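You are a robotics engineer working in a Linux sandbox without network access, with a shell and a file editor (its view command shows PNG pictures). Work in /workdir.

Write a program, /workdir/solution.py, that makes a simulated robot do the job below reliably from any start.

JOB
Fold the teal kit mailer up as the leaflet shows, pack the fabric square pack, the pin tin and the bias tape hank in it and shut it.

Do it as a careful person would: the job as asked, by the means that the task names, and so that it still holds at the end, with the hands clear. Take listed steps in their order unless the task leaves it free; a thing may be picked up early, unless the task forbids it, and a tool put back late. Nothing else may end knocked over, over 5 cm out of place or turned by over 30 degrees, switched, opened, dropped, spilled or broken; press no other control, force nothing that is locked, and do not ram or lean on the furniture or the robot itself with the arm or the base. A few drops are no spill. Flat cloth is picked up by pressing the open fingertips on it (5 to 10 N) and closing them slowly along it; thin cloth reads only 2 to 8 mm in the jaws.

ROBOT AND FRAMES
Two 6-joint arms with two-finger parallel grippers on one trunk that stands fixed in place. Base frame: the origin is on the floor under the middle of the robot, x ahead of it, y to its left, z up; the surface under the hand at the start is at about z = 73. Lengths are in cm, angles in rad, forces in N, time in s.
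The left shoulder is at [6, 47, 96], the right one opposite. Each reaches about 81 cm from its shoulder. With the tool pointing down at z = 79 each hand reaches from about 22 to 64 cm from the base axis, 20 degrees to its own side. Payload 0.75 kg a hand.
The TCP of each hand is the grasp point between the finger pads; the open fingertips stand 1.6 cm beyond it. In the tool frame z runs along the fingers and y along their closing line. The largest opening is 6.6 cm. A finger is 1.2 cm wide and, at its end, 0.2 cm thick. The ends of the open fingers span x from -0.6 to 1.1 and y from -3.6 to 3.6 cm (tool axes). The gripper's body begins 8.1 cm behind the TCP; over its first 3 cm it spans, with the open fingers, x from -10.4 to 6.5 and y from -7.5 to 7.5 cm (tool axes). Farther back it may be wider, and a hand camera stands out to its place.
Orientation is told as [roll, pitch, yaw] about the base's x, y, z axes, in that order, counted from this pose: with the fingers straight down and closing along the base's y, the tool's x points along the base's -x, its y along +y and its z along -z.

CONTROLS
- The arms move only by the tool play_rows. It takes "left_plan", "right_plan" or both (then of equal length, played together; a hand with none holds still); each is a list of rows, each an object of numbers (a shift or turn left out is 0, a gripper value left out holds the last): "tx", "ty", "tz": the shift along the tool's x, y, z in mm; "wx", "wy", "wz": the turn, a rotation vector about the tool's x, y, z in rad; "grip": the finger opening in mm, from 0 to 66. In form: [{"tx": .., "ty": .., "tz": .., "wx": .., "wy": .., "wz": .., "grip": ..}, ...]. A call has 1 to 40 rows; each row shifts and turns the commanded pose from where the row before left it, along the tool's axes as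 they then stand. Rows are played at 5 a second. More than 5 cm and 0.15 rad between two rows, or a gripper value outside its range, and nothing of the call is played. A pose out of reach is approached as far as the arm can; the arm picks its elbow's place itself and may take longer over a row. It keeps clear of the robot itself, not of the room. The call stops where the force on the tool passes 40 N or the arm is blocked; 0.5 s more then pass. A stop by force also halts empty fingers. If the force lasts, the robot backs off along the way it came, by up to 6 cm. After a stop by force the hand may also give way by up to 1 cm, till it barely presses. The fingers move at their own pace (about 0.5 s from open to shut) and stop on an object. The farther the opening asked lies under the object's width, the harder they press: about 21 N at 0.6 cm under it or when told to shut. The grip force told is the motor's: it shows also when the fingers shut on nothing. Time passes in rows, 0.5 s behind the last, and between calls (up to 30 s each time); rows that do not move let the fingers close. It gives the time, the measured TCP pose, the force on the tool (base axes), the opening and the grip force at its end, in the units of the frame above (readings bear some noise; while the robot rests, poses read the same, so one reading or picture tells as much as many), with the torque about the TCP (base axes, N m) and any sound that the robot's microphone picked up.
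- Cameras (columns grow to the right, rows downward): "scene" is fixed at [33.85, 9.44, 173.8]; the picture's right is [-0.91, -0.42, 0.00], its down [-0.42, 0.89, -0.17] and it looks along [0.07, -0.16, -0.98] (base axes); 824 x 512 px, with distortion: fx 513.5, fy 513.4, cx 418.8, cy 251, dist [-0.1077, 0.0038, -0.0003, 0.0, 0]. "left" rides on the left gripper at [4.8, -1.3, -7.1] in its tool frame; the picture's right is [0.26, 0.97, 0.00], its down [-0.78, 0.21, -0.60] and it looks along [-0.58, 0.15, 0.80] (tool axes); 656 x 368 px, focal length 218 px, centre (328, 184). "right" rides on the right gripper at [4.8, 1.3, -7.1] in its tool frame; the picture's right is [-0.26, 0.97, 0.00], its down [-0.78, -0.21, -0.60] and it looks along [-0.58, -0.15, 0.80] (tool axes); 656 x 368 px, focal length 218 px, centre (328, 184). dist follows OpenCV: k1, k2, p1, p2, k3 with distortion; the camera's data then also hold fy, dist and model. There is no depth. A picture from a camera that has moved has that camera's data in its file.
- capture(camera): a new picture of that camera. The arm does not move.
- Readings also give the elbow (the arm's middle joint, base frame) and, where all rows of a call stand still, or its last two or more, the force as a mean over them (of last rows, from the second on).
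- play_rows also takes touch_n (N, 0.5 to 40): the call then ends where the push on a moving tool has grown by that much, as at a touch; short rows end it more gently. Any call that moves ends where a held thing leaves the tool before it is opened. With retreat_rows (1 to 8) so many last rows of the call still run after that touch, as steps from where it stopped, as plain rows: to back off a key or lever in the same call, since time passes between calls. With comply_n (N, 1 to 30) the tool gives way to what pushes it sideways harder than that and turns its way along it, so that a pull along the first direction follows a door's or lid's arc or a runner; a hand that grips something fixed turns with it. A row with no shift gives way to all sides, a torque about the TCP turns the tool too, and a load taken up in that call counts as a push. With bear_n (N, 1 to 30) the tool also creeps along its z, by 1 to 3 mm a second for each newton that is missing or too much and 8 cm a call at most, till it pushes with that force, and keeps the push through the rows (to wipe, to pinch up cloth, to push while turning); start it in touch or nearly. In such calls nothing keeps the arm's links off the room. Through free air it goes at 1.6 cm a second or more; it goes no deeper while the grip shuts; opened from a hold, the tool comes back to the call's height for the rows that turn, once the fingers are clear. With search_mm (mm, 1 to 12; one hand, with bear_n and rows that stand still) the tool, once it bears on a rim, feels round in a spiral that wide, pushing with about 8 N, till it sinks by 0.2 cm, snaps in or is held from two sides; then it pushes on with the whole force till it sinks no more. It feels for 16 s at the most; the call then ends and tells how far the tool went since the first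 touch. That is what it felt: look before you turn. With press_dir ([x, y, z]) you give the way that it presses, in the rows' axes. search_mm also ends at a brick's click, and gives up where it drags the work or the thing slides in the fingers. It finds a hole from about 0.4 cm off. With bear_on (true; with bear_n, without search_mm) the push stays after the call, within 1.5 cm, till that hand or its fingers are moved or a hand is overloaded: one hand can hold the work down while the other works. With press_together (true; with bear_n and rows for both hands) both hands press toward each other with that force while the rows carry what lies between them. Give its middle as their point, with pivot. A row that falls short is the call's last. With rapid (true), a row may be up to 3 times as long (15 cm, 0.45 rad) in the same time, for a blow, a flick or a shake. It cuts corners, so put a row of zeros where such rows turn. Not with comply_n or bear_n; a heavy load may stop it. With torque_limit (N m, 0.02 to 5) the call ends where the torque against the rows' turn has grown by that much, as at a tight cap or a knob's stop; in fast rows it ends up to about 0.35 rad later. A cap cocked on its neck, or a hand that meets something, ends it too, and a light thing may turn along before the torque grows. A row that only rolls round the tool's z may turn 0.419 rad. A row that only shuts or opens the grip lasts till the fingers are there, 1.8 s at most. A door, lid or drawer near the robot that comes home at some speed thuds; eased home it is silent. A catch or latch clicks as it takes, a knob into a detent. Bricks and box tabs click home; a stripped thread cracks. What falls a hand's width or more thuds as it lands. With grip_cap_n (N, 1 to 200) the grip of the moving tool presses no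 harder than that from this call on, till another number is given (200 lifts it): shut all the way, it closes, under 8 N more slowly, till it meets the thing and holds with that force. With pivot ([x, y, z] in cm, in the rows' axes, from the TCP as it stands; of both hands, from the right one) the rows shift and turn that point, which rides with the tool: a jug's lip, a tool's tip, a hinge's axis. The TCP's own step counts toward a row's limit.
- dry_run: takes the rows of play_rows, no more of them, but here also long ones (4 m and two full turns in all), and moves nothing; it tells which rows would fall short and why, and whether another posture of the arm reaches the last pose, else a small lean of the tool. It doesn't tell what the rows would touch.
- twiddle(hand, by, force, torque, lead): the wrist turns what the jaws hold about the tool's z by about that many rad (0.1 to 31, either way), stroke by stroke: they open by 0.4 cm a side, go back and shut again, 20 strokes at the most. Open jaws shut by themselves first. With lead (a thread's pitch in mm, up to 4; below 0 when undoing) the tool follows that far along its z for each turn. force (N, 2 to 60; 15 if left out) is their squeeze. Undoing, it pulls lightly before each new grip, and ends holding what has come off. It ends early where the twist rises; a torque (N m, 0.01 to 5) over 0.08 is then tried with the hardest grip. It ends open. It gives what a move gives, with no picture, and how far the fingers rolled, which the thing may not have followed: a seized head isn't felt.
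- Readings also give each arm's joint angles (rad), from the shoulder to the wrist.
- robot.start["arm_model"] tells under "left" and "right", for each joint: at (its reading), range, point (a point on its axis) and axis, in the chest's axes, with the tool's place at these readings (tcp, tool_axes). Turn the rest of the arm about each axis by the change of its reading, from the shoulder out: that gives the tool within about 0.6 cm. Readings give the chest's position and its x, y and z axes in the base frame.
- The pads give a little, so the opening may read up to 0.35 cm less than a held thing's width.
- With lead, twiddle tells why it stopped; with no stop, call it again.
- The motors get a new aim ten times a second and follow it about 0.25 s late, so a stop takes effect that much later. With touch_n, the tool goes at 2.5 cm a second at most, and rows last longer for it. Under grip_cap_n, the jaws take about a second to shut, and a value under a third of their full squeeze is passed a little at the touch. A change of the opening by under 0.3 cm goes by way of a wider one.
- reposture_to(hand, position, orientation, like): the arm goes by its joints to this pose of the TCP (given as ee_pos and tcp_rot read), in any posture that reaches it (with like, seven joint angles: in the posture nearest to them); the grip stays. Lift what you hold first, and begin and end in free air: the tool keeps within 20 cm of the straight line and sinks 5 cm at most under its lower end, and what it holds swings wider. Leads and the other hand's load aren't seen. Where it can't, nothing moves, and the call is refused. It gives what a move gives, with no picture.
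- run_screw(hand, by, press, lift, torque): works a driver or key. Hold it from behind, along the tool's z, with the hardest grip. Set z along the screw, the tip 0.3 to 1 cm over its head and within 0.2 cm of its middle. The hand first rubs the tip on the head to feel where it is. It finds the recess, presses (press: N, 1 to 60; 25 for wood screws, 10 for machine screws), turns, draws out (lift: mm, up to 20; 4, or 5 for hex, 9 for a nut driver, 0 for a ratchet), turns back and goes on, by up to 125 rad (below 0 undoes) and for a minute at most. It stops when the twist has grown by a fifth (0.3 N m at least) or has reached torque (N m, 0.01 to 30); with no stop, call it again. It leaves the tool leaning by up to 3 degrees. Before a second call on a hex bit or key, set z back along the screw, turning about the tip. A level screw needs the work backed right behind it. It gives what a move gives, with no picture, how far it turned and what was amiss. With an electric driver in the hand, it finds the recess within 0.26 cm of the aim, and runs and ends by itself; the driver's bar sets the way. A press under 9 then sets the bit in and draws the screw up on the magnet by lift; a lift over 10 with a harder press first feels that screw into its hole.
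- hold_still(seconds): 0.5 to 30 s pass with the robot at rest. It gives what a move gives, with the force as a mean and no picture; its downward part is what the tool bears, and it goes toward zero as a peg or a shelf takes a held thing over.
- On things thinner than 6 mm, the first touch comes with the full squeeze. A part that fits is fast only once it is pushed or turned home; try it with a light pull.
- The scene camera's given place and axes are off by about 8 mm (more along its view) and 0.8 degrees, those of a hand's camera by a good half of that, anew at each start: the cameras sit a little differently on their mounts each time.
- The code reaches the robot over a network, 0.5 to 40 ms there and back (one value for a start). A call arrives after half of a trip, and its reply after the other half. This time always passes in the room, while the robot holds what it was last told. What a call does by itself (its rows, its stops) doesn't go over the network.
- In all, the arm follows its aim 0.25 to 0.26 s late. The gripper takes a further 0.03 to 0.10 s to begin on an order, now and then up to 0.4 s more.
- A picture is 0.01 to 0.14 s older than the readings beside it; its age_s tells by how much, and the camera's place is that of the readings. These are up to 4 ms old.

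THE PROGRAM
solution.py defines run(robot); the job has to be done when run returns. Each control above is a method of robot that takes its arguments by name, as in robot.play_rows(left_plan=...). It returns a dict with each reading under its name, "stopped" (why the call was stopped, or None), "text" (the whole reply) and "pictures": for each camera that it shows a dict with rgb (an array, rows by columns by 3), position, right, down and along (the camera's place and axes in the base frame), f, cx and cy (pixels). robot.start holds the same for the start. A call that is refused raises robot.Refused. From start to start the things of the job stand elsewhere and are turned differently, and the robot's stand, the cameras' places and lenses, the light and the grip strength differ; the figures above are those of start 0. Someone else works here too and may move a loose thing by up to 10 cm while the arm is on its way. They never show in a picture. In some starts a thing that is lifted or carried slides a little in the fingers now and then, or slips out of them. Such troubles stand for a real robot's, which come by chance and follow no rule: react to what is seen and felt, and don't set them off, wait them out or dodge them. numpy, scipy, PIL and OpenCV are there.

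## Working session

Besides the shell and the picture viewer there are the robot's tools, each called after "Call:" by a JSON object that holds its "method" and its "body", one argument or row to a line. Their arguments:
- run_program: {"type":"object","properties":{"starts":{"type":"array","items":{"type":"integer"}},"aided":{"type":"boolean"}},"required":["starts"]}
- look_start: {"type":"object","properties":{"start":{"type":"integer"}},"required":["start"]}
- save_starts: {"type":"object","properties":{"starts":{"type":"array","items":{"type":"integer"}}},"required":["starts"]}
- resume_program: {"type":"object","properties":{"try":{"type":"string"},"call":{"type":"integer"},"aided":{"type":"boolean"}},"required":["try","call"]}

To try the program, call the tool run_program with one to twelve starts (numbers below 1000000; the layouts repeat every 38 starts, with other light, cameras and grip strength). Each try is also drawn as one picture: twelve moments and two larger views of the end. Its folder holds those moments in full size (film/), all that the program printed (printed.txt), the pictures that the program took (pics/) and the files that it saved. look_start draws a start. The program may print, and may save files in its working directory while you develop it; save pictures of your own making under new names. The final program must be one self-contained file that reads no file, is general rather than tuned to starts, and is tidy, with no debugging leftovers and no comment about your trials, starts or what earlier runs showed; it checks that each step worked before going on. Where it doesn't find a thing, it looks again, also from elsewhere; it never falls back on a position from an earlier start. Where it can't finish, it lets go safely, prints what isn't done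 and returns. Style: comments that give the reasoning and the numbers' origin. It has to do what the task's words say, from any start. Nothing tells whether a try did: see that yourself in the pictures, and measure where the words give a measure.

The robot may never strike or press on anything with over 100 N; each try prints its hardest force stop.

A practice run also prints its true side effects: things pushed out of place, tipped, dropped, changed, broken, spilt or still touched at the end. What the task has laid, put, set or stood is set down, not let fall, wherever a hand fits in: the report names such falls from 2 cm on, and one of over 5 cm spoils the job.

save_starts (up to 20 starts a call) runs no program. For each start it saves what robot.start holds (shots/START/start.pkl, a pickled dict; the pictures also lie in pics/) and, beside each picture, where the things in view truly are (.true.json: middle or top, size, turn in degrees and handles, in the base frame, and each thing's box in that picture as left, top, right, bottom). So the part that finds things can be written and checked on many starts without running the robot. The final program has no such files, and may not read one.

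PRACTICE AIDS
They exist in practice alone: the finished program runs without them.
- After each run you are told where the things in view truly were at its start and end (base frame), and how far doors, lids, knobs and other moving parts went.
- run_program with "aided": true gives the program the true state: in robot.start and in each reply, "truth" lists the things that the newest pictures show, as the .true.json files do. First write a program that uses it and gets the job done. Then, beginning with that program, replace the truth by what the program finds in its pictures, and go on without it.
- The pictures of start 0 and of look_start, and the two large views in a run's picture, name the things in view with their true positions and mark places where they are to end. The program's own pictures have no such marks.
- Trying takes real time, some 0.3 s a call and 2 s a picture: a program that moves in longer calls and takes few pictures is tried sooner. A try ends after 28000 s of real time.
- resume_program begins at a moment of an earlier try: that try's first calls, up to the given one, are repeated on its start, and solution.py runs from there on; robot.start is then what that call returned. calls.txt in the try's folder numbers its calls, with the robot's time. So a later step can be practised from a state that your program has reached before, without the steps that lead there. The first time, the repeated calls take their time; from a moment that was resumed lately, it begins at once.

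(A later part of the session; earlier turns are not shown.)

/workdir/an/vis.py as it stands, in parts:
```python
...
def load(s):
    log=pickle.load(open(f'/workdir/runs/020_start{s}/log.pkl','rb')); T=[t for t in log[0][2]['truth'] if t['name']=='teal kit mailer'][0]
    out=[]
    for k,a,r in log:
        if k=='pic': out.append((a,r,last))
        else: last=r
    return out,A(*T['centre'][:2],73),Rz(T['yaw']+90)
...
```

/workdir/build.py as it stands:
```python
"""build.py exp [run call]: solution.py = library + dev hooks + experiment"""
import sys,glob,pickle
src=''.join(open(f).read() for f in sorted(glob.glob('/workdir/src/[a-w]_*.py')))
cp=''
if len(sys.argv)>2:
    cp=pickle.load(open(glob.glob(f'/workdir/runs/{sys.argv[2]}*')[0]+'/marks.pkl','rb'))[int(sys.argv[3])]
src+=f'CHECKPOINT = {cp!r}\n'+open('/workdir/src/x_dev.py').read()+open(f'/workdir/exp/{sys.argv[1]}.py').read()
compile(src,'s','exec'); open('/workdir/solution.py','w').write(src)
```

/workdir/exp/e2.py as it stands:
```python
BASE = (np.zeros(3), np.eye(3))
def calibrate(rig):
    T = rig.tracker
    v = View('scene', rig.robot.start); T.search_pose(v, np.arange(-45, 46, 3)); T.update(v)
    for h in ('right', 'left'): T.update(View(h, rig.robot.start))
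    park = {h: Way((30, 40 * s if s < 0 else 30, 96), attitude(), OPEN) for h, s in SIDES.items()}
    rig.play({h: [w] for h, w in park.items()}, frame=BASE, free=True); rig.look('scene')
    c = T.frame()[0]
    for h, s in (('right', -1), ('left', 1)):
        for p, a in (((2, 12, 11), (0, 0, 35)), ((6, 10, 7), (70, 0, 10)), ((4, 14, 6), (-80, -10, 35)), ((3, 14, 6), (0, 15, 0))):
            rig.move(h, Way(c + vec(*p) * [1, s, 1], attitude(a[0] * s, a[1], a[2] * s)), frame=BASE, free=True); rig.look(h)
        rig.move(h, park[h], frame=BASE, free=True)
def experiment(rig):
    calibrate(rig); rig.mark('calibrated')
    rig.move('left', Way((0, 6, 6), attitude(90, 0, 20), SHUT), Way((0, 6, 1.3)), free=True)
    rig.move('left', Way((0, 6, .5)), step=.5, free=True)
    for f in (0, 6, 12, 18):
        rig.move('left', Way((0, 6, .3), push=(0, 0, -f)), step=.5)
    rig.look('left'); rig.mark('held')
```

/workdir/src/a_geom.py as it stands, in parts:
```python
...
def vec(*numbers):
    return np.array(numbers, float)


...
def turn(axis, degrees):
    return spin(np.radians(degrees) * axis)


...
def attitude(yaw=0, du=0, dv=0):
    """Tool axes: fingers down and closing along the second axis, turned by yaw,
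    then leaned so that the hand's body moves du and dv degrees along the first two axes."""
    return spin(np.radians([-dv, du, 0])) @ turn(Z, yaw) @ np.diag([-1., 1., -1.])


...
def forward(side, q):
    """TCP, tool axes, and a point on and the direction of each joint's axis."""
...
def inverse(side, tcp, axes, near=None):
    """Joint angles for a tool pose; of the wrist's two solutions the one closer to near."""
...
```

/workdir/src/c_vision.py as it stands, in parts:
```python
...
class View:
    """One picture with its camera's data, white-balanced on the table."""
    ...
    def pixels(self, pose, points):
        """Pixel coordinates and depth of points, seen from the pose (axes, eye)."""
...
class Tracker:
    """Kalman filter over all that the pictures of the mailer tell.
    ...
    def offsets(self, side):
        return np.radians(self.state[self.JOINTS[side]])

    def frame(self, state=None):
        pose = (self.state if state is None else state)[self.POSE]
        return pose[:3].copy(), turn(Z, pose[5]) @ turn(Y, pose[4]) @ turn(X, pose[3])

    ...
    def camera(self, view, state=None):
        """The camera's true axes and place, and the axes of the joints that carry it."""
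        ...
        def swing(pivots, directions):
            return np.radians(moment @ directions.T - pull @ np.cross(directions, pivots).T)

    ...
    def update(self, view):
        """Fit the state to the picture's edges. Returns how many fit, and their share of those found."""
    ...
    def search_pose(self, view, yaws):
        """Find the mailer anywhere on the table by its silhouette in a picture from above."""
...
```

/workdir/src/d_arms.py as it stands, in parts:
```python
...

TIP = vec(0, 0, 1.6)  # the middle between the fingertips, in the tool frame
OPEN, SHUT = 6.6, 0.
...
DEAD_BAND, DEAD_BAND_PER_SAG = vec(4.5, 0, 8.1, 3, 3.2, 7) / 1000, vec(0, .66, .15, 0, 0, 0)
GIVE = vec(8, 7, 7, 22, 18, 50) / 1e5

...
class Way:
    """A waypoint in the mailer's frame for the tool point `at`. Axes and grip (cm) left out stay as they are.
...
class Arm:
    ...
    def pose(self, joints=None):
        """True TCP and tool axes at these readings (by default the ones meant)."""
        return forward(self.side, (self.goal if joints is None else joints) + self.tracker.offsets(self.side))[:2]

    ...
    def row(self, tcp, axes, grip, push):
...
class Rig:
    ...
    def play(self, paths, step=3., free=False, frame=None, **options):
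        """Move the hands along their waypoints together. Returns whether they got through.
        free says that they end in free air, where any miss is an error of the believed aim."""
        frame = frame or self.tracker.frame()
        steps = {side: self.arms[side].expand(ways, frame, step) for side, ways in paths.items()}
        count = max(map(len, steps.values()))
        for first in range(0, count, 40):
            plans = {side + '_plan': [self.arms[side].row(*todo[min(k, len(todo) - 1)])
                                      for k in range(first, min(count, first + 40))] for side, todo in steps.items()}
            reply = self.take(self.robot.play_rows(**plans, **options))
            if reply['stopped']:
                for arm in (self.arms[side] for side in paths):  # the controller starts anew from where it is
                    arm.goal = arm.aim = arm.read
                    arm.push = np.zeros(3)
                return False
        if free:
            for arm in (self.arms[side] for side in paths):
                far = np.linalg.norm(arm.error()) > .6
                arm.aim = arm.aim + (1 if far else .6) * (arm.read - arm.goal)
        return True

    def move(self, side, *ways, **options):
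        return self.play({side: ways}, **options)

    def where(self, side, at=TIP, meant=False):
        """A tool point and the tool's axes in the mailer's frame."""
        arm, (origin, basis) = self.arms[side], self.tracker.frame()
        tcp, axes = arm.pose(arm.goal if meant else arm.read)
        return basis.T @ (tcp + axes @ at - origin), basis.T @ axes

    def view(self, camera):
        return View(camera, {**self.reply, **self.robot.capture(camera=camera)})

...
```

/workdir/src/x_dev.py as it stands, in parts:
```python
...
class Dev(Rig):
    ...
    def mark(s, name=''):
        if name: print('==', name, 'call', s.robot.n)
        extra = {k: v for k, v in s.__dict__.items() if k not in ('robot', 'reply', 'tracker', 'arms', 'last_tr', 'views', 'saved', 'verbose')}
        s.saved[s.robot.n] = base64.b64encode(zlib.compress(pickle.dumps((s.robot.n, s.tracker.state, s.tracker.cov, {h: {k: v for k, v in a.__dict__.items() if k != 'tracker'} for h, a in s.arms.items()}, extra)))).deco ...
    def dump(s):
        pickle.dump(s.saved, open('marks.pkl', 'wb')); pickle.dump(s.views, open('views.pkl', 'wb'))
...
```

Call:
{"method": "run_program", "body": {
  "starts": [16],
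  "aided": true
}}

```text
start 16: the program ran to its end; ended at 49 s after 27 calls; force stops 0; side effects: kit box is still touched; picture: runs/022_start16/film.png
truly, at the start (base frame, cm): teal kit mailer middle [33.5, -4.7, 73.1], turned -87.0 degrees; fabric square pack middle [61.9, 16.8, 74.2], turned 91.0 degrees; teal kit mailer inside top [33.9, -4.6, 73.3], turned -87.0 degrees; pin tin middle [54.1, 17.6, 74.2], turned 82.0 degrees; bias tape hank middle [46.6, 17.3, 74.2], turned 90.0 degrees; teal kit mailer right outer wall middle [34.2, -17.1, 73.1], turned to -0.0 degrees (shut 90.0, open 0.0); teal kit mailer right wall top middle [34.4, -20.6, 73.1], turned to 0.0 degrees (shut 90.0, open 0.0); teal kit mailer right front ear middle [25.5, -16.6, 73.1], turned to -0.0 degrees (shut 90.0, open 0.0); teal kit mailer right back ear middle [42.8, -15.7, 73.1], turned to 0.0 degrees (shut 90.0, open 0.0); teal kit mailer front wall middle [24.7, -5.1, 73.1], turned to 0.0 degrees (shut 90.0, open 0.0); teal kit mailer back wall middle [42.3, -4.2, 73.1], turned to -0.0 degrees (shut 90.0, open 0.0); teal kit mailer left inner wall middle [32.4, 14.7, 73.1], turned to 0.0 degrees (shut 90.0, open 0.0); teal kit mailer left wall top middle [32.6, 11.3, 73.1], turned to 0.0 degrees (shut 90.0, open 0.0); teal kit mailer right inner wall middle [34.6, -24.1, 73.1], turned to 0.0 degrees (shut 90.0, open 0.0); teal kit mailer left outer wall middle [32.8, 7.8, 73.1], turned to -0.0 degrees (shut 90.0, open 0.0); teal kit mailer left front ear middle [24.2, 6.3, 73.1], turned to -0.0 degrees (shut 90.0, open 0.0)
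truly, at the end (base frame, cm): teal kit mailer middle [33.5, -4.7, 73.1], turned -87.0 degrees; fabric square pack middle [61.9, 16.8, 74.2], turned 91.0 degrees; teal kit mailer inside top [33.9, -4.6, 73.3], turned -87.0 degrees; pin tin middle [54.1, 17.6, 74.2], turned 82.0 degrees; bias tape hank middle [46.6, 17.3, 74.2], turned 90.0 degrees; teal kit mailer left outer wall middle [32.8, 7.8, 73.1], turned to 0.0 degrees (shut 90.0, open 0.0); teal kit mailer left front ear middle [24.2, 6.3, 73.2], turned to 0.0 degrees (shut 90.0, open 0.0); teal kit mailer left back ear middle [41.5, 7.3, 73.1], turned to 0.0 degrees (shut 90.0, open 0.0); teal kit mailer front wall middle [24.7, -5.1, 73.2], turned to 0.0 degrees (shut 90.0, open 0.0); teal kit mailer back wall middle [42.3, -4.2, 73.1], turned to 0.0 degrees (shut 90.0, open 0.0); teal kit mailer left inner wall middle [32.4, 14.7, 73.2], turned to -0.0 degrees (shut 90.0, open 0.0); teal kit mailer left lid wing middle [50.4, 6.8, 73.2], turned to 0.0 degrees (shut 90.0, open 0.0); teal kit mailer lid middle [50.9, -3.7, 73.2], turned to 0.0 degrees (shut 90.0, open 0.0); teal kit mailer right outer wall middle [34.2, -17.1, 73.1], turned to -0.0 degrees (shut 90.0, open 0.0); teal kit mailer right front ear middle [25.5, -16.6, 73.2], turned to -0.0 degrees (shut 90.0, open 0.0); teal kit mailer right back ear middle [42.8, -15.7, 73.2], turned to -0.0 degrees (shut 90.0, open 0.0)
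truly, parts that move: teal kit mailer right outer wall turns from 90 (shut) to 0 (open) degrees: -0 at the start, -0 to -0 on the way, -0 at the end; teal kit mailer right wall top turns from 90 (shut) to 0 (open) degrees: 0 at the start, 0 to 0 on the way, 0 at the end; teal kit mailer right front ear turns from 90 (shut) to 0 (open) degrees: -0 at the start, -0 to -0 on the way, -0 at the end; teal kit mailer right back ear turns from 90 (shut) to 0 (open) degrees: 0 at the start, 0 to 0 on the way, -0 at the end; teal kit mailer front wall turns from 90 (shut) to 0 (open) degrees: 0 at the start, 0 to 0 on the way, 0 at the end; teal kit mailer back wall turns from 90 (shut) to 0 (open) degrees: -0 at the start, -0 to -0 on the way, 0 at the end; teal kit mailer left inner wall turns from 90 (shut) to 0 (open) degrees: 0 at the start, 0 to 0 on the way, -0 at the end; teal kit mailer left wall top turns from 90 (shut) to 0 (open) degrees: 0 at the start, 0 to 0 on the way, -0 at the end
1 l -1.8,34.6,23.0 e 0.1,-0.0,0.0 F 6,-6,2 g6.61 |33.5 -4.7 0.0 y3 t0| 
1 r -5.2,-35.2,23.0 e 0.1,0.1,0.0 F 6,2,1 g6.62 
2 look s 352 1.00 [33.6 -4.4  2.8]  / |33.5 -4.7 0.0 y3 t0| 
3 r 1.6,-12.1,11.1 e 0.2,0.0,0.1 F -5,-3,3 g6.62 
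4 look r 190 0.95 [33.9 -4.5  3.1]  / |33.5 -4.7 0.0 y3 t0| 
5 r 5.0,-10.5,6.8 e -0.2,-0.2,-0.2 F -7,-6,1 g6.62 
6 look r 103 0.98 [33.9 -4.3  3.1]  / |33.5 -4.7 0.0 y3 t0| 
7 r 2.9,-14.1,6.0 e -0.1,0.1,0.0 F -7,-2,4 g6.62 
8 look r 187 0.94 [33.8 -4.5  3. ]  / |33.5 -4.7 0.0 y3 t0| 
9 r 2.0,-14.1,6.0 e -0.1,-0.0,-0.0 F -9,-6,1 g6.62 
10 look r 126 1.00 [33.8 -4.5  3.1]  / |33.5 -4.7 0.0 y3 t0| 
11 r -5.9,-35.4,22.8 e -0.2,-0.2,-0.2 F 7,3,2 g6.62 
12 l 2.5,12.0,10.6 e 0.1,0.1,-0.4 F -4,6,3 g6.61 
13 look l 194 0.99 [33.6 -4.4  3.4]  / |33.5 -4.7 0.0 y3 t0| 
14 l 6.5,9.5,7.1 e -0.1,-0.0,0.1 F -6,9,1 g6.61 
15 look l 94 1.00 [33.6 -4.3  3.3]  / |33.5 -4.7 0.0 y3 t0| 
16 l 4.7,13.6,5.9 e -0.1,0.0,-0.1 F -0,0,1 g6.61 
17 look l 166 0.89 [33.5 -4.2  3.4]  / |33.5 -4.7 0.0 y3 t0| 
18 l 3.9,13.6,6.1 e -0.0,0.0,0.1 F -8,9,2 g6.61 
19 look l 122 0.98 [33.5 -4.2  3.4]  / |33.5 -4.7 0.0 y3 t0| 
20 l -1.4,34.2,22.6 e 0.1,-0.2,-0.4 F 4,-6,1 g6.61 
== calibrated call 20
21 l -0.1,6.4,1.2 e -0.1,0.4,-0.1 F -3,6,3 g0.00 
22 l 0.1,5.8,0.6 e 0.1,-0.2,0.1 F -5,8,4 g0.00 
23 l 0.2,5.7,0.5 e 0.2,-0.3,0.2 F -3,5,3 g0.00 
24 l -0.0,6.0,-0.1 e -0.0,-0.0,-0.4 F -0,-0,8 g0.00 
25 l -0.0,5.9,-0.1 e -0.0,-0.1,-0.4 F -1,-0,15 g0.00 
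26 l -0.0,5.9,-0.1 e -0.0,-0.1,-0.4 F 4,-4,25 g0.00 
27 look l 0 0.00 [33.5 -4.2  3.4]  / |33.5 -4.7 0.0 y3 t0| 
== held call 27
```

```bash
cd /workdir/an; cat > tips.py <<'E'
from t1 import *
ims=[]
for s in (16,18,12):
    st=pickle.load(open(f'/workdir/shots/{s}/start.pkl','rb'))
    log=pickle.load(open(f'/workdir/runs/020_start{s}/log.pkl','rb')); T=Tracker(); V=[View(n,st) for n in ('scene','right','left')]; last=log[0][2]
    for k,a,r in log:
        if k=='pic': V.append(View(a,{**last,'pictures':{a:r}}))
        else: last=r
    T.search_pose(V[0],np.arange(-45,46,3))
    for v in V[:(23 if s==12 else 99)]: T.update(v)
    for h in ('right','left'):
        L=[v for v in V if v.name==h]; im=np.percentile([v.data['rgb'] for v in L],85,axis=0).astype(np.uint8)[...,::-1]
        v=L[0]; pose=T.camera(v)[:2]; p,R=forward(h,v.joints+T.offsets(h))[:2]; p0,R0=forward(h,v.joints)[:2]
        pts=np.array([(x,y*k,1.6) for k in (1,-1) for x in (-.6,.6) for y in (3.3,3.5)])
        a=v.pixels(pose,p+pts@R.T)[0]; b=v.pixels((v.axes,v.eye),p0+pts@R0.T)[0]; row=[]
        print(s,h,T.state[T.MOUNT[h]],np.sqrt(T.cov.diagonal()[T.MOUNT[h]]),'mount',R0.T@(v.eye-p0),st[h+'_grip_width'])
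        for k in (0,4):
            c=b[k:k+4].mean(0).round().astype(int); o=c-[26,22]; cr=cv2.resize(np.clip(im[o[1]:o[1]+44,o[0]:o[0]+52]*1.5,0,255).astype(np.uint8),None,fx=7,fy=7,interpolation=cv2.INTER_CUBIC)
            for q,col in ((a,(0,255,0)),(b,(0,0,255))):
                for w in q[k:k+4]: cv2.circle(cr,tuple(((w-o+.5)*7).astype(int).tolist()),3,col,-1)
            row.append(cr)
        ims.append(np.hstack(row))
cv2.imwrite('/workdir/tmp/a.png',np.vstack([np.hstack(ims[2*r:2*r+2]) for r in range(3)]))
E
python tips.py
```

```text
16 right [-0.19  0.24  0.03  0.07  0.04  0.11] [0.05 0.18 0.24 0.03 0.03 0.04] mount [ 4.78  1.32 -7.1 ] 6.62
16 left [-0.2  -0.   -0.07 -0.05 -0.09  0.8 ] [0.06 0.18 0.24 0.03 0.03 0.04] mount [ 4.84 -1.25 -7.25] 6.61
18 right [ 0.23  0.28  0.2  -0.02 -0.29 -0.22] [0.05 0.18 0.24 0.04 0.03 0.04] mount [ 4.89  1.29 -7.19] 6.58
18 left [-0.22 -0.05  0.11 -0.31 -0.27 -0.25] [0.06 0.18 0.24 0.03 0.03 0.04] mount [ 4.77 -1.28 -7.24] 6.61
12 right [-0.18 -0.08 -0.05  0.53 -0.    0.7 ] [0.05 0.18 0.24 0.03 0.03 0.04] mount [ 4.87  1.28 -7.18] 6.59
12 left [-0.5  -0.07 -0.16  0.4   0.48  0.14] [0.13 0.2  0.24 0.05 0.05 0.06] mount [ 4.72 -1.29 -7.25] 6.63
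```

View /workdir/tmp/a.png

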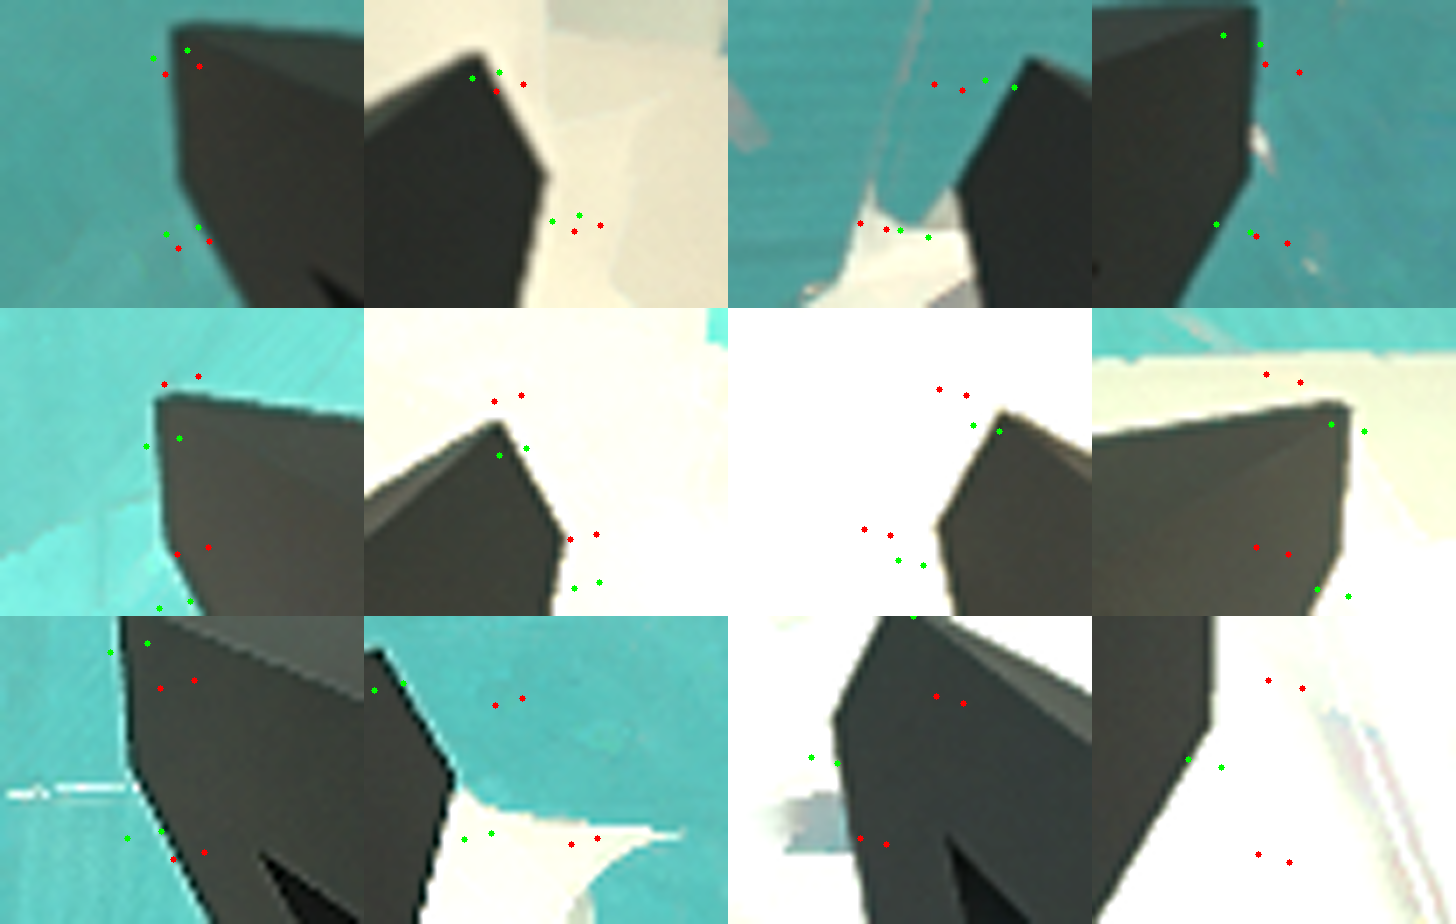

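```bash
cd /workdir/an; cat > tips2.py <<'E'
from t1 import *
from scipy.optimize import least_squares
OBS={(16,'right'):[(181,180),(171,27),(183,175),(119,50)],(16,'left'):[(230,188),(301,57),(158,175),(166,8)],
(18,'right'):[(165,229),(155,92),(201,232),(137,112)],(18,'left'):[(210,217),(273,103),(249,244),(259,100)],
(12,'right'):[(131,150),None,(91,161),(18,33)],(12,'left'):[(106,101),None,(120,108),None]}
for s in (16,18,12):
    st=pickle.load(open(f'/workdir/shots/{s}/start.pkl','rb'))
    log=pickle.load(open(f'/workdir/runs/020_start{s}/log.pkl','rb')); T=Tracker(); V=[View(n,st) for n in ('scene','right','left')]; last=log[0][2]
    for k,a,r in log:
        if k=='pic': V.append(View(a,{**last,'pictures':{a:r}}))
        else: last=r
    T.search_pose(V[0],np.arange(-45,46,3))
    for v in V[:(23 if s==12 else 99)]: T.update(v)
    for h in ('right','left'):
        L=[v for v in V if v.name==h]; v=L[0]; pose=T.camera(v)[:2]; p,R=forward(h,v.joints+T.offsets(h))[:2]; p0,R0=forward(h,v.joints)[:2]
        M=np.array([forward(h,w.joints)[1].T@(w.eye-forward(h,w.joints)[0]) for w in L]); 
        pts=np.array([(x,y*k,1.6) for k in (1,-1) for x in (-.6,.6) for y in (3.3,3.5)]); b=v.pixels((v.axes,v.eye),p0+pts@R0.T)[0]
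        o=[b[k:k+4].mean(0).round()-[26,22] for k in (0,0,4,4)]; obs=[None if c is None else oo+np.array(c)/7-.5 for c,oo in zip(OBS[s,h],o)]
        def f(x):
            P=np.array([(x[0],3.31+x[3],x[2]),(x[1],3.31+x[3],x[2]),(x[0],-3.31+x[3],x[2]),(x[1],-3.31+x[3],x[2])]); q=v.pixels(pose,p+P@R.T)[0]
            return np.ravel([a-b for a,b in zip(q,obs) if b is not None]+[[.01*x[1],0]])
        r=least_squares(f,[-.6,.6,1.6,0]); print(s,h,r.x,f(r.x).std(),'mount',M[0],M[1:].mean(0),M[1:].std(0))
E
python tips2.py
```

```text
16 right [-0.13  0.85  1.42  0.06] 0.16605303463672427 mount [ 4.78  1.32 -7.1 ] [ 4.79  1.28 -7.11] [0.04 0.04 0.02]
16 left [-0.07  0.92  1.36  0.05] 0.21949685568041588 mount [ 4.84 -1.25 -7.25] [ 4.82 -1.27 -7.21] [0.04 0.04 0.03]
18 right [-0.03  0.95  1.45  0.03] 0.47683069595409183 mount [ 4.89  1.29 -7.19] [ 4.83  1.28 -7.12] [0.03 0.04 0.02]
18 left [-0.1   0.87  1.34 -0.02] 0.22452162723308564 mount [ 4.77 -1.28 -7.24] [ 4.77 -1.3  -7.21] [0.05 0.07 0.05]
12 right [-0.09  0.88  1.53  0.03] 0.07170556294023107 mount [ 4.87  1.28 -7.18] [ 4.81  1.26 -7.13] [0.04 0.03 0.04]
12 left [-0.24 -0.    1.51 -0.03] 0.33946253478741173 mount [ 4.72 -1.29 -7.25] [ 4.76 -1.32 -7.2 ] [0.06 0.04 0.03]
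```

```bash
cd /workdir; python - <<'E'
s=open('exp/e2.py').read()
open('src/w_tmp.py','w').write(s.split('def experiment')[0])
E
cat > exp/e3.py <<'E'
def experiment(rig):
    rig.verbose = False
    calibrate(rig); rig.mark('calibrated'); out = []
    for h, s, L in (('right', -1, [(0,0,0,0),(0,25,0,0),(0,-25,0,0),(0,0,-30,0),(0,0,25,0),(-90,0,-40,0),(90,0,-40,0),(0,0,-45,OPEN),(0,0,-15,OPEN),(0,0,15,OPEN)]),
                    ('left', 1, [(0,0,0,0),(0,-25,0,0),(0,0,30,0),(90,0,20,0),(90,0,40,0),(-90,0,40,0),(0,0,45,OPEN)])):
        for yaw, du, dv, g in L:
            at = TIP + (g / 2 * np.sign(dv)) * Y; p = vec(3.5, 6 * s, 0)
            rig.move(h, Way(p + 3 * Z, attitude(yaw, du, dv), g, at), Way(p + 1.2 * Z, at=at), free=True)
            rig.move(h, Way(p + .3 * Z, at=at), Way(p + .2 * Z, at=at, push=(0, 0, -9)), step=.5)
            q, R = rig.where(h, at); print(h[0], yaw, du, dv, g, q - p, vec(*rig.reply[h + '_ft_force']), rig.reply['stopped']); out.append((h, g, at, q, R))
            rig.move(h, Way(p + 3 * Z, at=at), free=True)
        rig.move(h, Way((0, 30 * s, 20), attitude(), OPEN))
    pickle.dump(out, open('touch.pkl', 'wb'))
E
python build.py e3
```

```text
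(no output)
```

Call:
{"method": "run_program", "body": {
  "starts": [16,18],
  "aided": true
}}

```text
start 16: the program ran to its end; ended at 134 s after 73 calls; force stops 1, the hardest at 49 N; side effects: none; picture: runs/023_start16/film.png
truly, at the start (base frame, cm): teal kit mailer middle [33.5, -4.7, 73.1], turned -87.0 degrees; fabric square pack middle [61.9, 16.8, 74.2], turned 91.0 degrees; teal kit mailer inside top [33.9, -4.6, 73.3], turned -87.0 degrees; pin tin middle [54.1, 17.6, 74.2], turned 82.0 degrees; bias tape hank middle [46.6, 17.3, 74.2], turned 90.0 degrees; teal kit mailer right outer wall middle [34.2, -17.1, 73.1], turned to -0.0 degrees (shut 90.0, open 0.0); teal kit mailer right wall top middle [34.4, -20.6, 73.1], turned to 0.0 degrees (shut 90.0, open 0.0); teal kit mailer right front ear middle [25.5, -16.6, 73.1], turned to -0.0 degrees (shut 90.0, open 0.0); teal kit mailer right back ear middle [42.8, -15.7, 73.1], turned to 0.0 degrees (shut 90.0, open 0.0); teal kit mailer front wall middle [24.7, -5.1, 73.1], turned to 0.0 degrees (shut 90.0, open 0.0); teal kit mailer back wall middle [42.3, -4.2, 73.1], turned to -0.0 degrees (shut 90.0, open 0.0); teal kit mailer left inner wall middle [32.4, 14.7, 73.1], turned to 0.0 degrees (shut 90.0, open 0.0); teal kit mailer left wall top middle [32.6, 11.3, 73.1], turned to 0.0 degrees (shut 90.0, open 0.0); teal kit mailer right inner wall middle [34.6, -24.1, 73.1], turned to 0.0 degrees (shut 90.0, open 0.0); teal kit mailer left outer wall middle [32.8, 7.8, 73.1], turned to -0.0 degrees (shut 90.0, open 0.0); teal kit mailer left front ear middle [24.2, 6.3, 73.1], turned to -0.0 degrees (shut 90.0, open 0.0)
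truly, at the end (base frame, cm): teal kit mailer middle [30.7, -4.2, 73.1], turned -86.0 degrees; fabric square pack middle [61.9, 16.8, 74.2], turned 91.0 degrees; teal kit mailer inside top [31.1, -4.2, 73.3], turned -86.0 degrees; pin tin middle [54.1, 17.6, 74.2], turned 82.0 degrees; bias tape hank middle [46.6, 17.3, 74.2], turned 90.0 degrees; teal kit mailer right back ear middle [40.2, -15.0, 73.2], turned to 0.5 degrees (shut 90.0, open 0.0); teal kit mailer right lid wing middle [48.9, -13.5, 73.2], turned to 0.5 degrees (shut 90.0, open 0.0); teal kit mailer right outer wall middle [31.6, -16.6, 73.2], turned to 0.0 degrees (shut 90.0, open 0.0); teal kit mailer right wall top middle [31.8, -20.1, 73.2], turned to 0.0 degrees (shut 90.0, open 0.0); teal kit mailer right inner wall middle [32.1, -23.5, 73.2], turned to 0.0 degrees (shut 90.0, open 0.0); teal kit mailer back wall middle [39.5, -3.6, 73.2], turned to -0.0 degrees (shut 90.0, open 0.0); teal kit mailer lid middle [48.1, -3.0, 73.1], turned to -0.0 degrees (shut 90.0, open 0.0); teal kit mailer tuck flap middle [56.4, -2.4, 73.1], turned to 0.0 degrees (shut 90.0, open 0.0); teal kit mailer right front ear middle [22.9, -16.3, 73.2], turned to 0.0 degrees (shut 90.0, open 0.0); teal kit mailer left inner wall middle [29.4, 15.2, 73.2], turned to 0.0 degrees (shut 90.0, open 0.0); teal kit mailer left wall top middle [29.6, 11.8, 73.2], turned to 0.0 degrees (shut 90.0, open 0.0)
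truly, parts that move: teal kit mailer right outer wall turns from 90 (shut) to 0 (open) degrees: -0 at the start, -0 to 0.1 on the way, 0 at the end; teal kit mailer right wall top turns from 90 (shut) to 0 (open) degrees: 0 at the start, 0 to 0 on the way, 0 at the end; teal kit mailer right front ear turns from 90 (shut) to 0 (open) degrees: -0 at the start, -0 to -0 on the way, 0 at the end; teal kit mailer right back ear turns from 90 (shut) to 0 (open) degrees: 0 at the start, 0 to 0.5 on the way, 0.5 at the end; teal kit mailer front wall turns from 90 (shut) to 0 (open) degrees: 0 at the start, 0 to 0.1 on the way, 0.1 at the end; teal kit mailer back wall turns from 90 (shut) to 0 (open) degrees: -0 at the start, -0 to 0.1 on the way, -0 at the end; teal kit mailer left inner wall turns from 90 (shut) to 0 (open) degrees: 0 at the start, 0 to 0 on the way, 0 at the end; teal kit mailer left wall top turns from 90 (shut) to 0 (open) degrees: 0 at the start, 0 to 0 on the way, 0 at the end
as far as the arm can: row 1 (row 1: joint 6 at its end (1 is at the shoulder); short by 0.2 cm and 0.105 rad) 
r 90 0 -40 0 [-0.24 -0.09  2.94] [ 4.7  2.7 -1.9] None
41 r 3.1,-6.1,2.9 e -0.4,-0.1,-0.1 F 5,4,-1 g0.00 right hand out of reach, approached as far as the arm can: row 1 (row 1: joint 6 at its end (1 is at the shoulder); short by 0.1 cm and 0.122 rad) 
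42 r 4.8,-4.1,4.7 e 1.3,1.9,3.5 F 3,3,-1 g6.58 right hand out of reach, approached as far as the arm can: row 1 (row 1: joint 6 at its end (1 is at the shoulder); short by 0.2 cm and 0.122 rad) 
43 r 4.8,-4.1,4.7 e 1.3,1.9,4.5 F 5,4,-1 g6.58 right hand out of reach, approached as far as the arm can: row 1 (row 1: joint 6 at its end (1 is at the shoulder); short by 0.2 cm and 0.122 rad) 
r 0 0 -45 6.6 [1.26 1.86 4.7 ] [ 4.3  4.2 -0.9] None
44 r 4.7,-4.2,4.7 e 1.2,1.8,1.7 F 1,1,-0 g6.58 right hand out of reach, approached as far as the arm can: row 1 (row 1: joint 6 at its end (1 is at the shoulder); short by 0.1 cm and 0.122 rad) 
r 0 0 -15 6.6 [4.69 1.17 5.62] [ 9.2 -3.6 33.7] None
47 r 9.0,-5.4,5.7 e -0.0,0.0,0.0 F -4,-3,4 g6.27 stopped in row 3 (right hand): the force on the tool passed its limit at 49 N (the readings are from after the stop); the commanded pose is now the me |32.0 -6.0 0.1 y2 t0| 
48 r 6.1,-7.7,1.4 e 2.6,-1.7,0.2 F -2,-2,-6 g6.57 right hand out of reach, approached as far as the arm can: row 4 (row 4: joint 4 at its end (1 is at the shoulder); short by 0.4 cm and 0.07 rad) 
49 r 6.2,-7.7,1.5 e 2.7,-1.7,1.3 F 0,-1,-7 g6.57 right hand out of reach, approached as far as the arm can: row 1 (row 1: joint 4 at its end (1 is at the shoulder); short by 0.4 cm and 0.14 rad) 
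r 0 0 15 6.6 [ 2.66 -1.75  1.48] [ 0.3 -0.7 -6.8] None
50 r 6.0,-7.8,1.4 e 2.5,-1.8,-1.6 F -2,-0,-8 g6.57 right hand out of reach, approached as far as the arm can: row 1 (row 1: joint 4 at its end (1 is at the shoulder); short by 0.3 cm and 0.14 rad) 
51 r 9.9,-11.9,8.0 e 9.9,18.1,-12.0 F 6,5,-7 g6.57 right hand out of reach, approached as far as the arm can: row 7 (row 7: joint 6 at its end (1 is at the shoulder); short by 1.4 cm and 0.14 rad) 
l 0 0 0 0 [ 0.06 -0.09 -0.18] [-5.4  7.7 18.5] None
l 0 -25 0 0 [ 0.05 -0.    0.25] [-0.4 -0.6 20.6] None
l 0 0 30 0 [ 0.03 -0.09 -0.09] [-0.5  1.4 17. ] None
l 90 0 20 0 [-0.07 -0.25 -0.04] [-1.   2.5 18.3] None
l 90 0 40 0 [ 0.19 -0.02  0.04] [-5.3  6.8 20.2] None
l -90 0 40 0 [ 0.55 -0.13  0.46] [-3.4  5.8 23.8] None
l 0 0 45 6.6 [ 0.06 -0.16  0.03] [-2.2  1.4 15.8] None

start 18: the program ran to its end; ended at 143 s after 73 calls; force stops 0; side effects: none; picture: runs/023_start18/film.png
truly, at the start (base frame, cm): teal kit mailer middle [32.2, -9.1, 73.1], turned -92.0 degrees; fabric square pack middle [44.3, 24.9, 74.2], turned -99.0 degrees; teal kit mailer inside top [32.6, -9.1, 73.3], turned -92.0 degrees; pin tin middle [51.8, 22.8, 74.2], turned -108.0 degrees; bias tape hank middle [59.3, 21.8, 74.2], turned -100.0 degrees; teal kit mailer back wall middle [41.1, -9.3, 73.1], turned to -0.0 degrees (shut 90.0, open 0.0); teal kit mailer lid middle [49.7, -9.6, 73.1], turned to -0.0 degrees (shut 90.0, open 0.0); teal kit mailer right back ear middle [40.5, -20.8, 73.1], turned to 0.0 degrees (shut 90.0, open 0.0); teal kit mailer left back ear middle [41.3, 2.2, 73.1], turned to 0.0 degrees (shut 90.0, open 0.0); teal kit mailer right lid wing middle [49.4, -20.1, 73.1], turned to 0.0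 degrees (shut 90.0, open 0.0); teal kit mailer right outer wall middle [31.9, -21.6, 73.1], turned to -0.0 degrees (shut 90.0, open 0.0); teal kit mailer left lid wing middle [50.0, 0.9, 73.1], turned to 0.0 degrees (shut 90.0, open 0.0); teal kit mailer left outer wall middle [32.6, 3.4, 73.1], turned to -0.0 degrees (shut 90.0, open 0.0); teal kit mailer front wall middle [23.5, -8.8, 73.1], turned to 0.0 degrees (shut 90.0, open 0.0); teal kit mailer right wall top middle [31.7, -25.1, 73.1], turned to 0.0 degrees (shut 90.0, open 0.0); teal kit mailer tuck flap middle [57.9, -9.9, 73.1], turned to -0.0 degrees (shut 90.0, open 0.0)
truly, at the end (base frame, cm): teal kit mailer middle [29.7, -8.6, 73.2], turned -91.0 degrees; fabric square pack middle [44.3, 24.9, 74.2], turned -99.0 degrees; teal kit mailer inside top [30.1, -8.6, 73.3], turned -91.0 degrees; pin tin middle [51.8, 22.8, 74.2], turned -108.0 degrees; bias tape hank middle [59.3, 21.8, 74.2], turned -100.0 degrees; teal kit mailer left inner wall middle [30.1, 10.8, 73.2], turned to 0.0 degrees (shut 90.0, open 0.0); teal kit mailer right inner wall middle [29.2, -28.0, 73.2], turned to 0.0 degrees (shut 90.0, open 0.0); teal kit mailer left wall top middle [30.1, 7.4, 73.1], turned to 0.0 degrees (shut 90.0, open 0.0); teal kit mailer right wall top middle [29.3, -24.6, 73.1], turned to 0.0 degrees (shut 90.0, open 0.0); teal kit mailer left outer wall middle [30.0, 3.9, 73.1], turned to -0.0 degrees (shut 90.0, open 0.0); teal kit mailer right outer wall middle [29.4, -21.1, 73.1], turned to -0.0 degrees (shut 90.0, open 0.0); notions tray middle [51.6, 23.2, 73.6], turned -103.0 degrees; teal kit mailer left back ear middle [38.6, 2.7, 73.2], turned to 0.1 degrees (shut 90.0, open 0.0); teal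 kit mailer right back ear middle [38.1, -20.3, 73.2], turned to 0.0 degrees (shut 90.0, open 0.0); teal kit mailer left front ear middle [21.3, 3.1, 73.2], turned to 0.0 degrees (shut 90.0, open 0.0); teal kit mailer right front ear middle [20.7, -19.9, 73.2], turned to 0.0 degrees (shut 90.0, open 0.0)
truly, parts that move: teal kit mailer back wall turns from 90 (shut) to 0 (open) degrees: -0 at the start, -0 to 0.1 on the way, 0 at the end; teal kit mailer lid turns from 90 (shut) to 0 (open) degrees: -0 at the start, -0 to -0 on the way, -0 at the end; teal kit mailer right back ear turns from 90 (shut) to 0 (open) degrees: 0 at the start, 0 to 0 on the way, 0 at the end; teal kit mailer left back ear turns from 90 (shut) to 0 (open) degrees: 0 at the start, 0 to 0.1 on the way, 0.1 at the end; teal kit mailer right lid wing turns from 90 (shut) to 0 (open) degrees: 0 at the start, 0 to 0 on the way, 0 at the end; teal kit mailer right outer wall turns from 90 (shut) to 0 (open) degrees: -0 at the start, -0 to 0.1 on the way, -0 at the end; teal kit mailer left lid wing turns from 90 (shut) to 0 (open) degrees: 0 at the start, 0 to 0.2 on the way, 0.2 at the end; teal kit mailer left outer wall turns from 90 (shut) to 0 (open) degrees: -0 at the start, -0 to 0.1 on the way, -0 at the end
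== calibrated call 20
r 0 0 0 0 [0.19 0.14 0.38] [-2.7 -3.3 20.1] None
r 0 25 0 0 [0.41 0.17 0.36] [ 3.2  2.1 20.8] None
r 0 -25 0 0 [0.18 0.35 0.75] [-1.8  0.4 24.8] None
r 0 0 -30 0 [0.27 0.01 0.32] [-5.8 -6.6 22. ] None
r 0 0 25 0 [0.16 0.42 0.35] [-4.2 -2.5 19.2] None
r -90 0 -40 0 [0.35 0.09 0.46] [-8.4 -4.6 23. ] None
r 90 0 -40 0 [0.46 0.26 0.88] [-11.7 -10.4  33.3] None
r 0 0 -45 6.6 [0.17 0.12 0.36] [-6.9 -3.8 21.7] None
r 0 0 -15 6.6 [-0.07  0.02  0.34] [-5.3 -6.7 23.1] None
r 0 0 15 6.6 [ 0.04 -0.07  0.33] [-6.3 -9.5 26.5] None
l 0 0 0 0 [ 0.22 -0.08  0.08] [-3.9  9.  18.2] None
l 0 -25 0 0 [ 0.07 -0.18  0.46] [-2.6  5.3 20. ] None
l 0 0 30 0 [ 0.11 -0.1   0.14] [-1.6  4.3 18.1] None
l 90 0 20 0 [-0.17 -0.06  0.09] [-2.5  5.8 17.2] None
l 90 0 40 0 [ 0.11 -0.11  0.17] [-2.4  3.  18.6] None
l -90 0 40 0 [ 0.5  -0.14  0.6 ] [-5.4  9.6 26. ] None
l 0 0 45 6.6 [ 0.08 -0.05  0.1 ] [-2.1  2.7 16.4] None
```

```bash
cd /workdir; python - <<'E'
s=open('src/d_arms.py').read()
s=s.replace("TIP = vec(0, 0, 1.6)  # the middle between the fingertips, in the tool frame","TIP = vec(.4, 0, 1.48)  # the middle between the fingertips' ends, as the hand cameras and touches show it")
s=s.replace("GIVE = vec(8, 7, 7, 22, 18, 50) / 1e5","GIVE = vec(5.5, 4.6, 4.6, 18, 15, 40) / 1e5")
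s=s.replace("""            if reply['stopped']:
                for arm in (self.arms[side] for side in paths):  # the controller starts anew from where it is
                    arm.goal = arm.aim = arm.read
                    arm.push = np.zeros(3)
                return False
""","""            short = [side for side in paths if reply['stopped'] or f'{side} hand out of reach' in reply['text']]
            for arm in (self.arms[side] for side in short):  # the controller starts anew from where it is
                arm.goal = arm.aim = arm.read
                arm.push = np.zeros(3)
            if short:
                return False
""")
s=s.replace('''    def where(self,''','''    def swing(self, side, way, frame=None):
        """Waypoints straight to way that turn the wrist's joints evenly, clear of their limits and of a flip."""
        arm, (origin, basis) = self.arms[side], frame or self.tracker.frame()
        tcp, axes = arm.pose()
        start, goal_axes = basis.T @ (tcp + axes @ way.at - origin), basis @ way.axes
        first = inverse(side, tcp, axes)
        last = inverse(side, origin + basis @ way.point - goal_axes @ way.at, goal_axes)
        count = int(np.ceil(max(.1, np.abs(last - first)[3:].max()) / .45))
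        return [Way(start + share * (way.point - start), basis.T @ forward(side, first + share * (last - first))[1],
                    way.grip, way.at) for share in np.arange(1, count + 1) / count]

    def travel(self, side, way, *after, frame=None):
        return self.move(side, *self.swing(side, way, frame), *after, frame=frame, free=True)

    def where(self,''')
open('src/d_arms.py','w').write(s)
s=open('src/w_tmp.py').read()
s=s.replace("rig.move(h, Way(c","rig.travel(h, Way(c").replace("a[2] * s)), frame=BASE, free=True)","a[2] * s)), frame=BASE)").replace("rig.move(h, park[h], frame=BASE, free=True)","rig.travel(h, park[h], frame=BASE)")
open('src/w_tmp.py','w').write(s)
E
cat > an/lib.py <<'E'
import sys,pickle,time,glob,json
for f in sorted(glob.glob('/workdir/src/[a-w]_*.py')): exec(compile(open(f).read(),f,'exec'))
np.set_printoptions(precision=2,suppress=True,linewidth=170)
def joints(h,p,R,at=TIP): return np.degrees(inverse(h,vec(*p)-R@at,R))
E
cd an; python - <<'E'
from lib import *
np.set_printoptions(precision=0)
for p in ((33,-25,76),(33,-10,76),(40,-38,76)):
  for a in ((0,0,0),(0,0,-25),(0,0,-45),(0,0,-65),(0,-15,0),(0,-15,-25),(0,-30,0),(0,30,0),(0,25,-45),(180,0,0),(180,0,-25),(90,0,-45),(-90,0,-35),(0,0,25)):
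    print(p,a,joints('right',p,attitude(*a)))
E
cd ..; cat > exp/e4.py <<'E'
def experiment(rig):
    rig.verbose = False; T = rig.tracker; out = []
    for a in [(0,0,0),(60,0,0),(0,25,0),(0,0,30)]+[(y,0,-80) for y in (-150,-120,-90,-60,-30,0)]+[(-90,0,-45),(0,0,-45)]:
        R = turn(X, -a[2]) @ turn(Y, a[1]) @ attitude(a[0])
        rig.travel('right', Way((48, -20, 100), R, OPEN, at=vec(0,0,-8)), frame=BASE)
        v = rig.view('scene'); out.append((v.data, T.camera(v)[:2], rig.arms['right'].pose(rig.arms['right'].read)))
    pickle.dump(out, open('carve.pkl', 'wb'))
E
python build.py e4 022 20
```

```text
(33, -25, 76) (0, 0, 0) [ 39.  23. 120.   0.  37.  39.]
(33, -25, 76) (0, 0, -25) [ 25.  21. 131.  55.  28. -24.]
(33, -25, 76) (0, 0, -45) [ 14.  28. 135.  86.  43. -65.]
(33, -25, 76) (0, 0, -65) [  5.  41. 133.  92.  65. -83.]
(33, -25, 76) (0, -15, 0) [ 45.  19. 130. -28.  23.  70.]
(33, -25, 76) (0, -15, -25) [ 31.  17. 141. 110.  14. -77.]
(33, -25, 76) (0, -30, 0) [ 53.  19. 137. -80.  24. 128.]
(33, -25, 76) (0, 30, 0) [30. 38. 98. 15. 71. 22.]
(33, -25, 76) (0, 25, -45) [ 12.  38. 116.  57.  63. -33.]
(33, -25, 76) (180, 0, 0) [  40.   22.  122.    0.   36. -140.]
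(33, -25, 76) (180, 0, -25) [ 26.  20. 133.  57.  27. 155.]
(33, -25, 76) (90, 0, -45) [  15.   27.  136.   86.   43. -155.]
(33, -25, 76) (-90, 0, -35) [ 19.  23. 135.  76.  34.  39.]
(33, -25, 76) (0, 0, 25) [ 49.  33. 105. -18.  62.  60.]
(33, -10, 76) (0, 0, 0) [53. 37. 92.  0. 51. 53.]
(33, -10, 76) (0, 0, -25) [ 46.  30. 111.  42.  26.  10.]
(33, -10, 76) (0, 0, -45) [ 39.  33. 120.  97.  34. -50.]
(33, -10, 76) (0, 0, -65) [ 33.  43. 122. 115.  58. -75.]
(33, -10, 76) (0, -15, 0) [ 59.  33. 101. -20.  40.  75.]
(33, -10, 76) (0, -15, -25) [ 52.  27. 119.  38.   6.  15.]
(33, -10, 76) (0, -30, 0) [ 66.  33. 107. -49.  37. 105.]
(33, -10, 76) (0, 30, 0) [44. 52. 69. 21. 82. 37.]
(33, -10, 76) (0, 25, -45) [ 32.  43. 102.  68.  58. -18.]
(33, -10, 76) (180, 0, 0) [  54.   36.   94.    0.   50. -126.]
(33, -10, 76) (180, 0, -25) [  46.   30.  112.   43.   26. -170.]
(33, -10, 76) (90, 0, -45) [  39.   32.  120.   98.   34. -140.]
(33, -10, 76) (-90, 0, -35) [ 42.  31. 117.  76.  26.  64.]
(33, -10, 76) (0, 0, 25) [ 59.  52.  67. -13.  83.  63.]
(40, -38, 76) (0, 0, 0) [ 15.  23. 119.   0.  38.  15.]
(40, -38, 76) (0, 0, -25) [ -0.  25. 122.  41.  41. -33.]
(40, -38, 76) (0, 0, -45) [-10.  33. 120.  58.  55. -57.]
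(40, -38, 76) (0, 0, -65) [-17.  45. 115.  65.  72. -69.]
(40, -38, 76) (0, -15, 0) [ 17.  18. 131. -15.  17.  32.]
(40, -38, 76) (0, -15, -25) [  0.  21. 134.  71.  26. -65.]
(40, -38, 76) (0, -30, 0) [  21.   17.  142. -126.   13.  145.]
(40, -38, 76) (0, 30, 0) [11. 41. 92.  6. 77.  8.]
(40, -38, 76) (0, 25, -45) [ -8.  44. 100.  40.  77. -32.]
(40, -38, 76) (180, 0, 0) [  15.   22.  121.    0.   37. -165.]
(40, -38, 76) (180, 0, -25) [ -0.  24. 124.  41.  40. 146.]
(40, -38, 76) (90, 0, -45) [ -10.   32.  121.   59.   55. -147.]
(40, -38, 76) (-90, 0, -35) [ -6.  28. 122.  51.  47.  42.]
(40, -38, 76) (0, 0, 25) [ 28.  30. 111. -28.  54.  47.]
```

Call:
{"method": "resume_program", "body": {
  "try": "022_start16",
  "call": 20,
  "aided": false
}}

```text
start 16: the program ran to its end; ended at 75 s after 24 calls; force stops 0; side effects: none; picture: runs/024_start16/film.png
truly, at the start (base frame, cm): teal kit mailer middle [33.5, -4.7, 73.1], turned -87.0 degrees; fabric square pack middle [61.9, 16.8, 74.2], turned 91.0 degrees; teal kit mailer inside top [33.9, -4.6, 73.3], turned -87.0 degrees; pin tin middle [54.1, 17.6, 74.2], turned 82.0 degrees; bias tape hank middle [46.6, 17.3, 74.2], turned 90.0 degrees; teal kit mailer right outer wall middle [34.2, -17.1, 73.1], turned to -0.0 degrees (shut 90.0, open 0.0); teal kit mailer right wall top middle [34.4, -20.6, 73.1], turned to 0.0 degrees (shut 90.0, open 0.0); teal kit mailer right front ear middle [25.5, -16.6, 73.1], turned to -0.0 degrees (shut 90.0, open 0.0); teal kit mailer right back ear middle [42.8, -15.7, 73.1], turned to 0.0 degrees (shut 90.0, open 0.0); teal kit mailer front wall middle [24.7, -5.1, 73.1], turned to 0.0 degrees (shut 90.0, open 0.0); teal kit mailer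 back wall middle [42.3, -4.2, 73.1], turned to -0.0 degrees (shut 90.0, open 0.0); teal kit mailer left inner wall middle [32.4, 14.7, 73.1], turned to 0.0 degrees (shut 90.0, open 0.0); teal kit mailer left wall top middle [32.6, 11.3, 73.1], turned to 0.0 degrees (shut 90.0, open 0.0); teal kit mailer right inner wall middle [34.6, -24.1, 73.1], turned to 0.0 degrees (shut 90.0, open 0.0); teal kit mailer left outer wall middle [32.8, 7.8, 73.1], turned to -0.0 degrees (shut 90.0, open 0.0); teal kit mailer left front ear middle [24.2, 6.3, 73.1], turned to -0.0 degrees (shut 90.0, open 0.0)
truly, at the end (base frame, cm): teal kit mailer middle [33.5, -4.7, 73.1], turned -87.0 degrees; fabric square pack middle [61.9, 16.8, 74.2], turned 91.0 degrees; teal kit mailer inside top [33.9, -4.6, 73.3], turned -87.0 degrees; pin tin middle [54.1, 17.6, 74.2], turned 82.0 degrees; bias tape hank middle [46.6, 17.3, 74.2], turned 90.0 degrees; teal kit mailer right lid wing middle [51.5, -14.2, 73.1], turned to 0.0 degrees (shut 90.0, open 0.0); teal kit mailer right back ear middle [42.8, -15.7, 73.1], turned to 0.0 degrees (shut 90.0, open 0.0); teal kit mailer lid middle [50.9, -3.7, 73.1], turned to -0.0 degrees (shut 90.0, open 0.0); teal kit mailer back wall middle [42.3, -4.2, 73.1], turned to -0.0 degrees (shut 90.0, open 0.0); teal kit mailer right outer wall middle [34.2, -17.1, 73.1], turned to -0.0 degrees (shut 90.0, open 0.0); teal kit mailer right wall top middle [34.4, -20.6, 73.1], turned to 0.0 degrees (shut 90.0, open 0.0); teal kit mailer tuck flap middle [59.2, -3.3, 73.1], turned to -0.0 degrees (shut 90.0, open 0.0); teal kit mailer right inner wall middle [34.6, -24.1, 73.1], turned to 0.0 degrees (shut 90.0, open 0.0); teal kit mailer left inner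 wall middle [32.4, 14.7, 73.1], turned to 0.0 degrees (shut 90.0, open 0.0); teal kit mailer left lid wing middle [50.4, 6.8, 73.1], turned to 0.0 degrees (shut 90.0, open 0.0); teal kit mailer left wall top middle [32.6, 11.3, 73.1], turned to 0.0 degrees (shut 90.0, open 0.0)
truly, parts that move: teal kit mailer right outer wall turns from 90 (shut) to 0 (open) degrees: -0 at the start, -0 to -0 on the way, -0 at the end; teal kit mailer right wall top turns from 90 (shut) to 0 (open) degrees: 0 at the start, 0 to 0 on the way, 0 at the end; teal kit mailer right front ear turns from 90 (shut) to 0 (open) degrees: -0 at the start, -0 to -0 on the way, -0 at the end; teal kit mailer right back ear turns from 90 (shut) to 0 (open) degrees: 0 at the start, 0 to 0 on the way, 0 at the end; teal kit mailer front wall turns from 90 (shut) to 0 (open) degrees: 0 at the start, 0 to 0 on the way, 0 at the end; teal kit mailer back wall turns from 90 (shut) to 0 (open) degrees: -0 at the start, -0 to -0 on the way, -0 at the end; teal kit mailer left inner wall turns from 90 (shut) to 0 (open) degrees: 0 at the start, 0 to 0 on the way, 0 at the end; teal kit mailer left wall top turns from 90 (shut) to 0 (open) degrees: 0 at the start, 0 to 0 on the way, 0 at the end
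```

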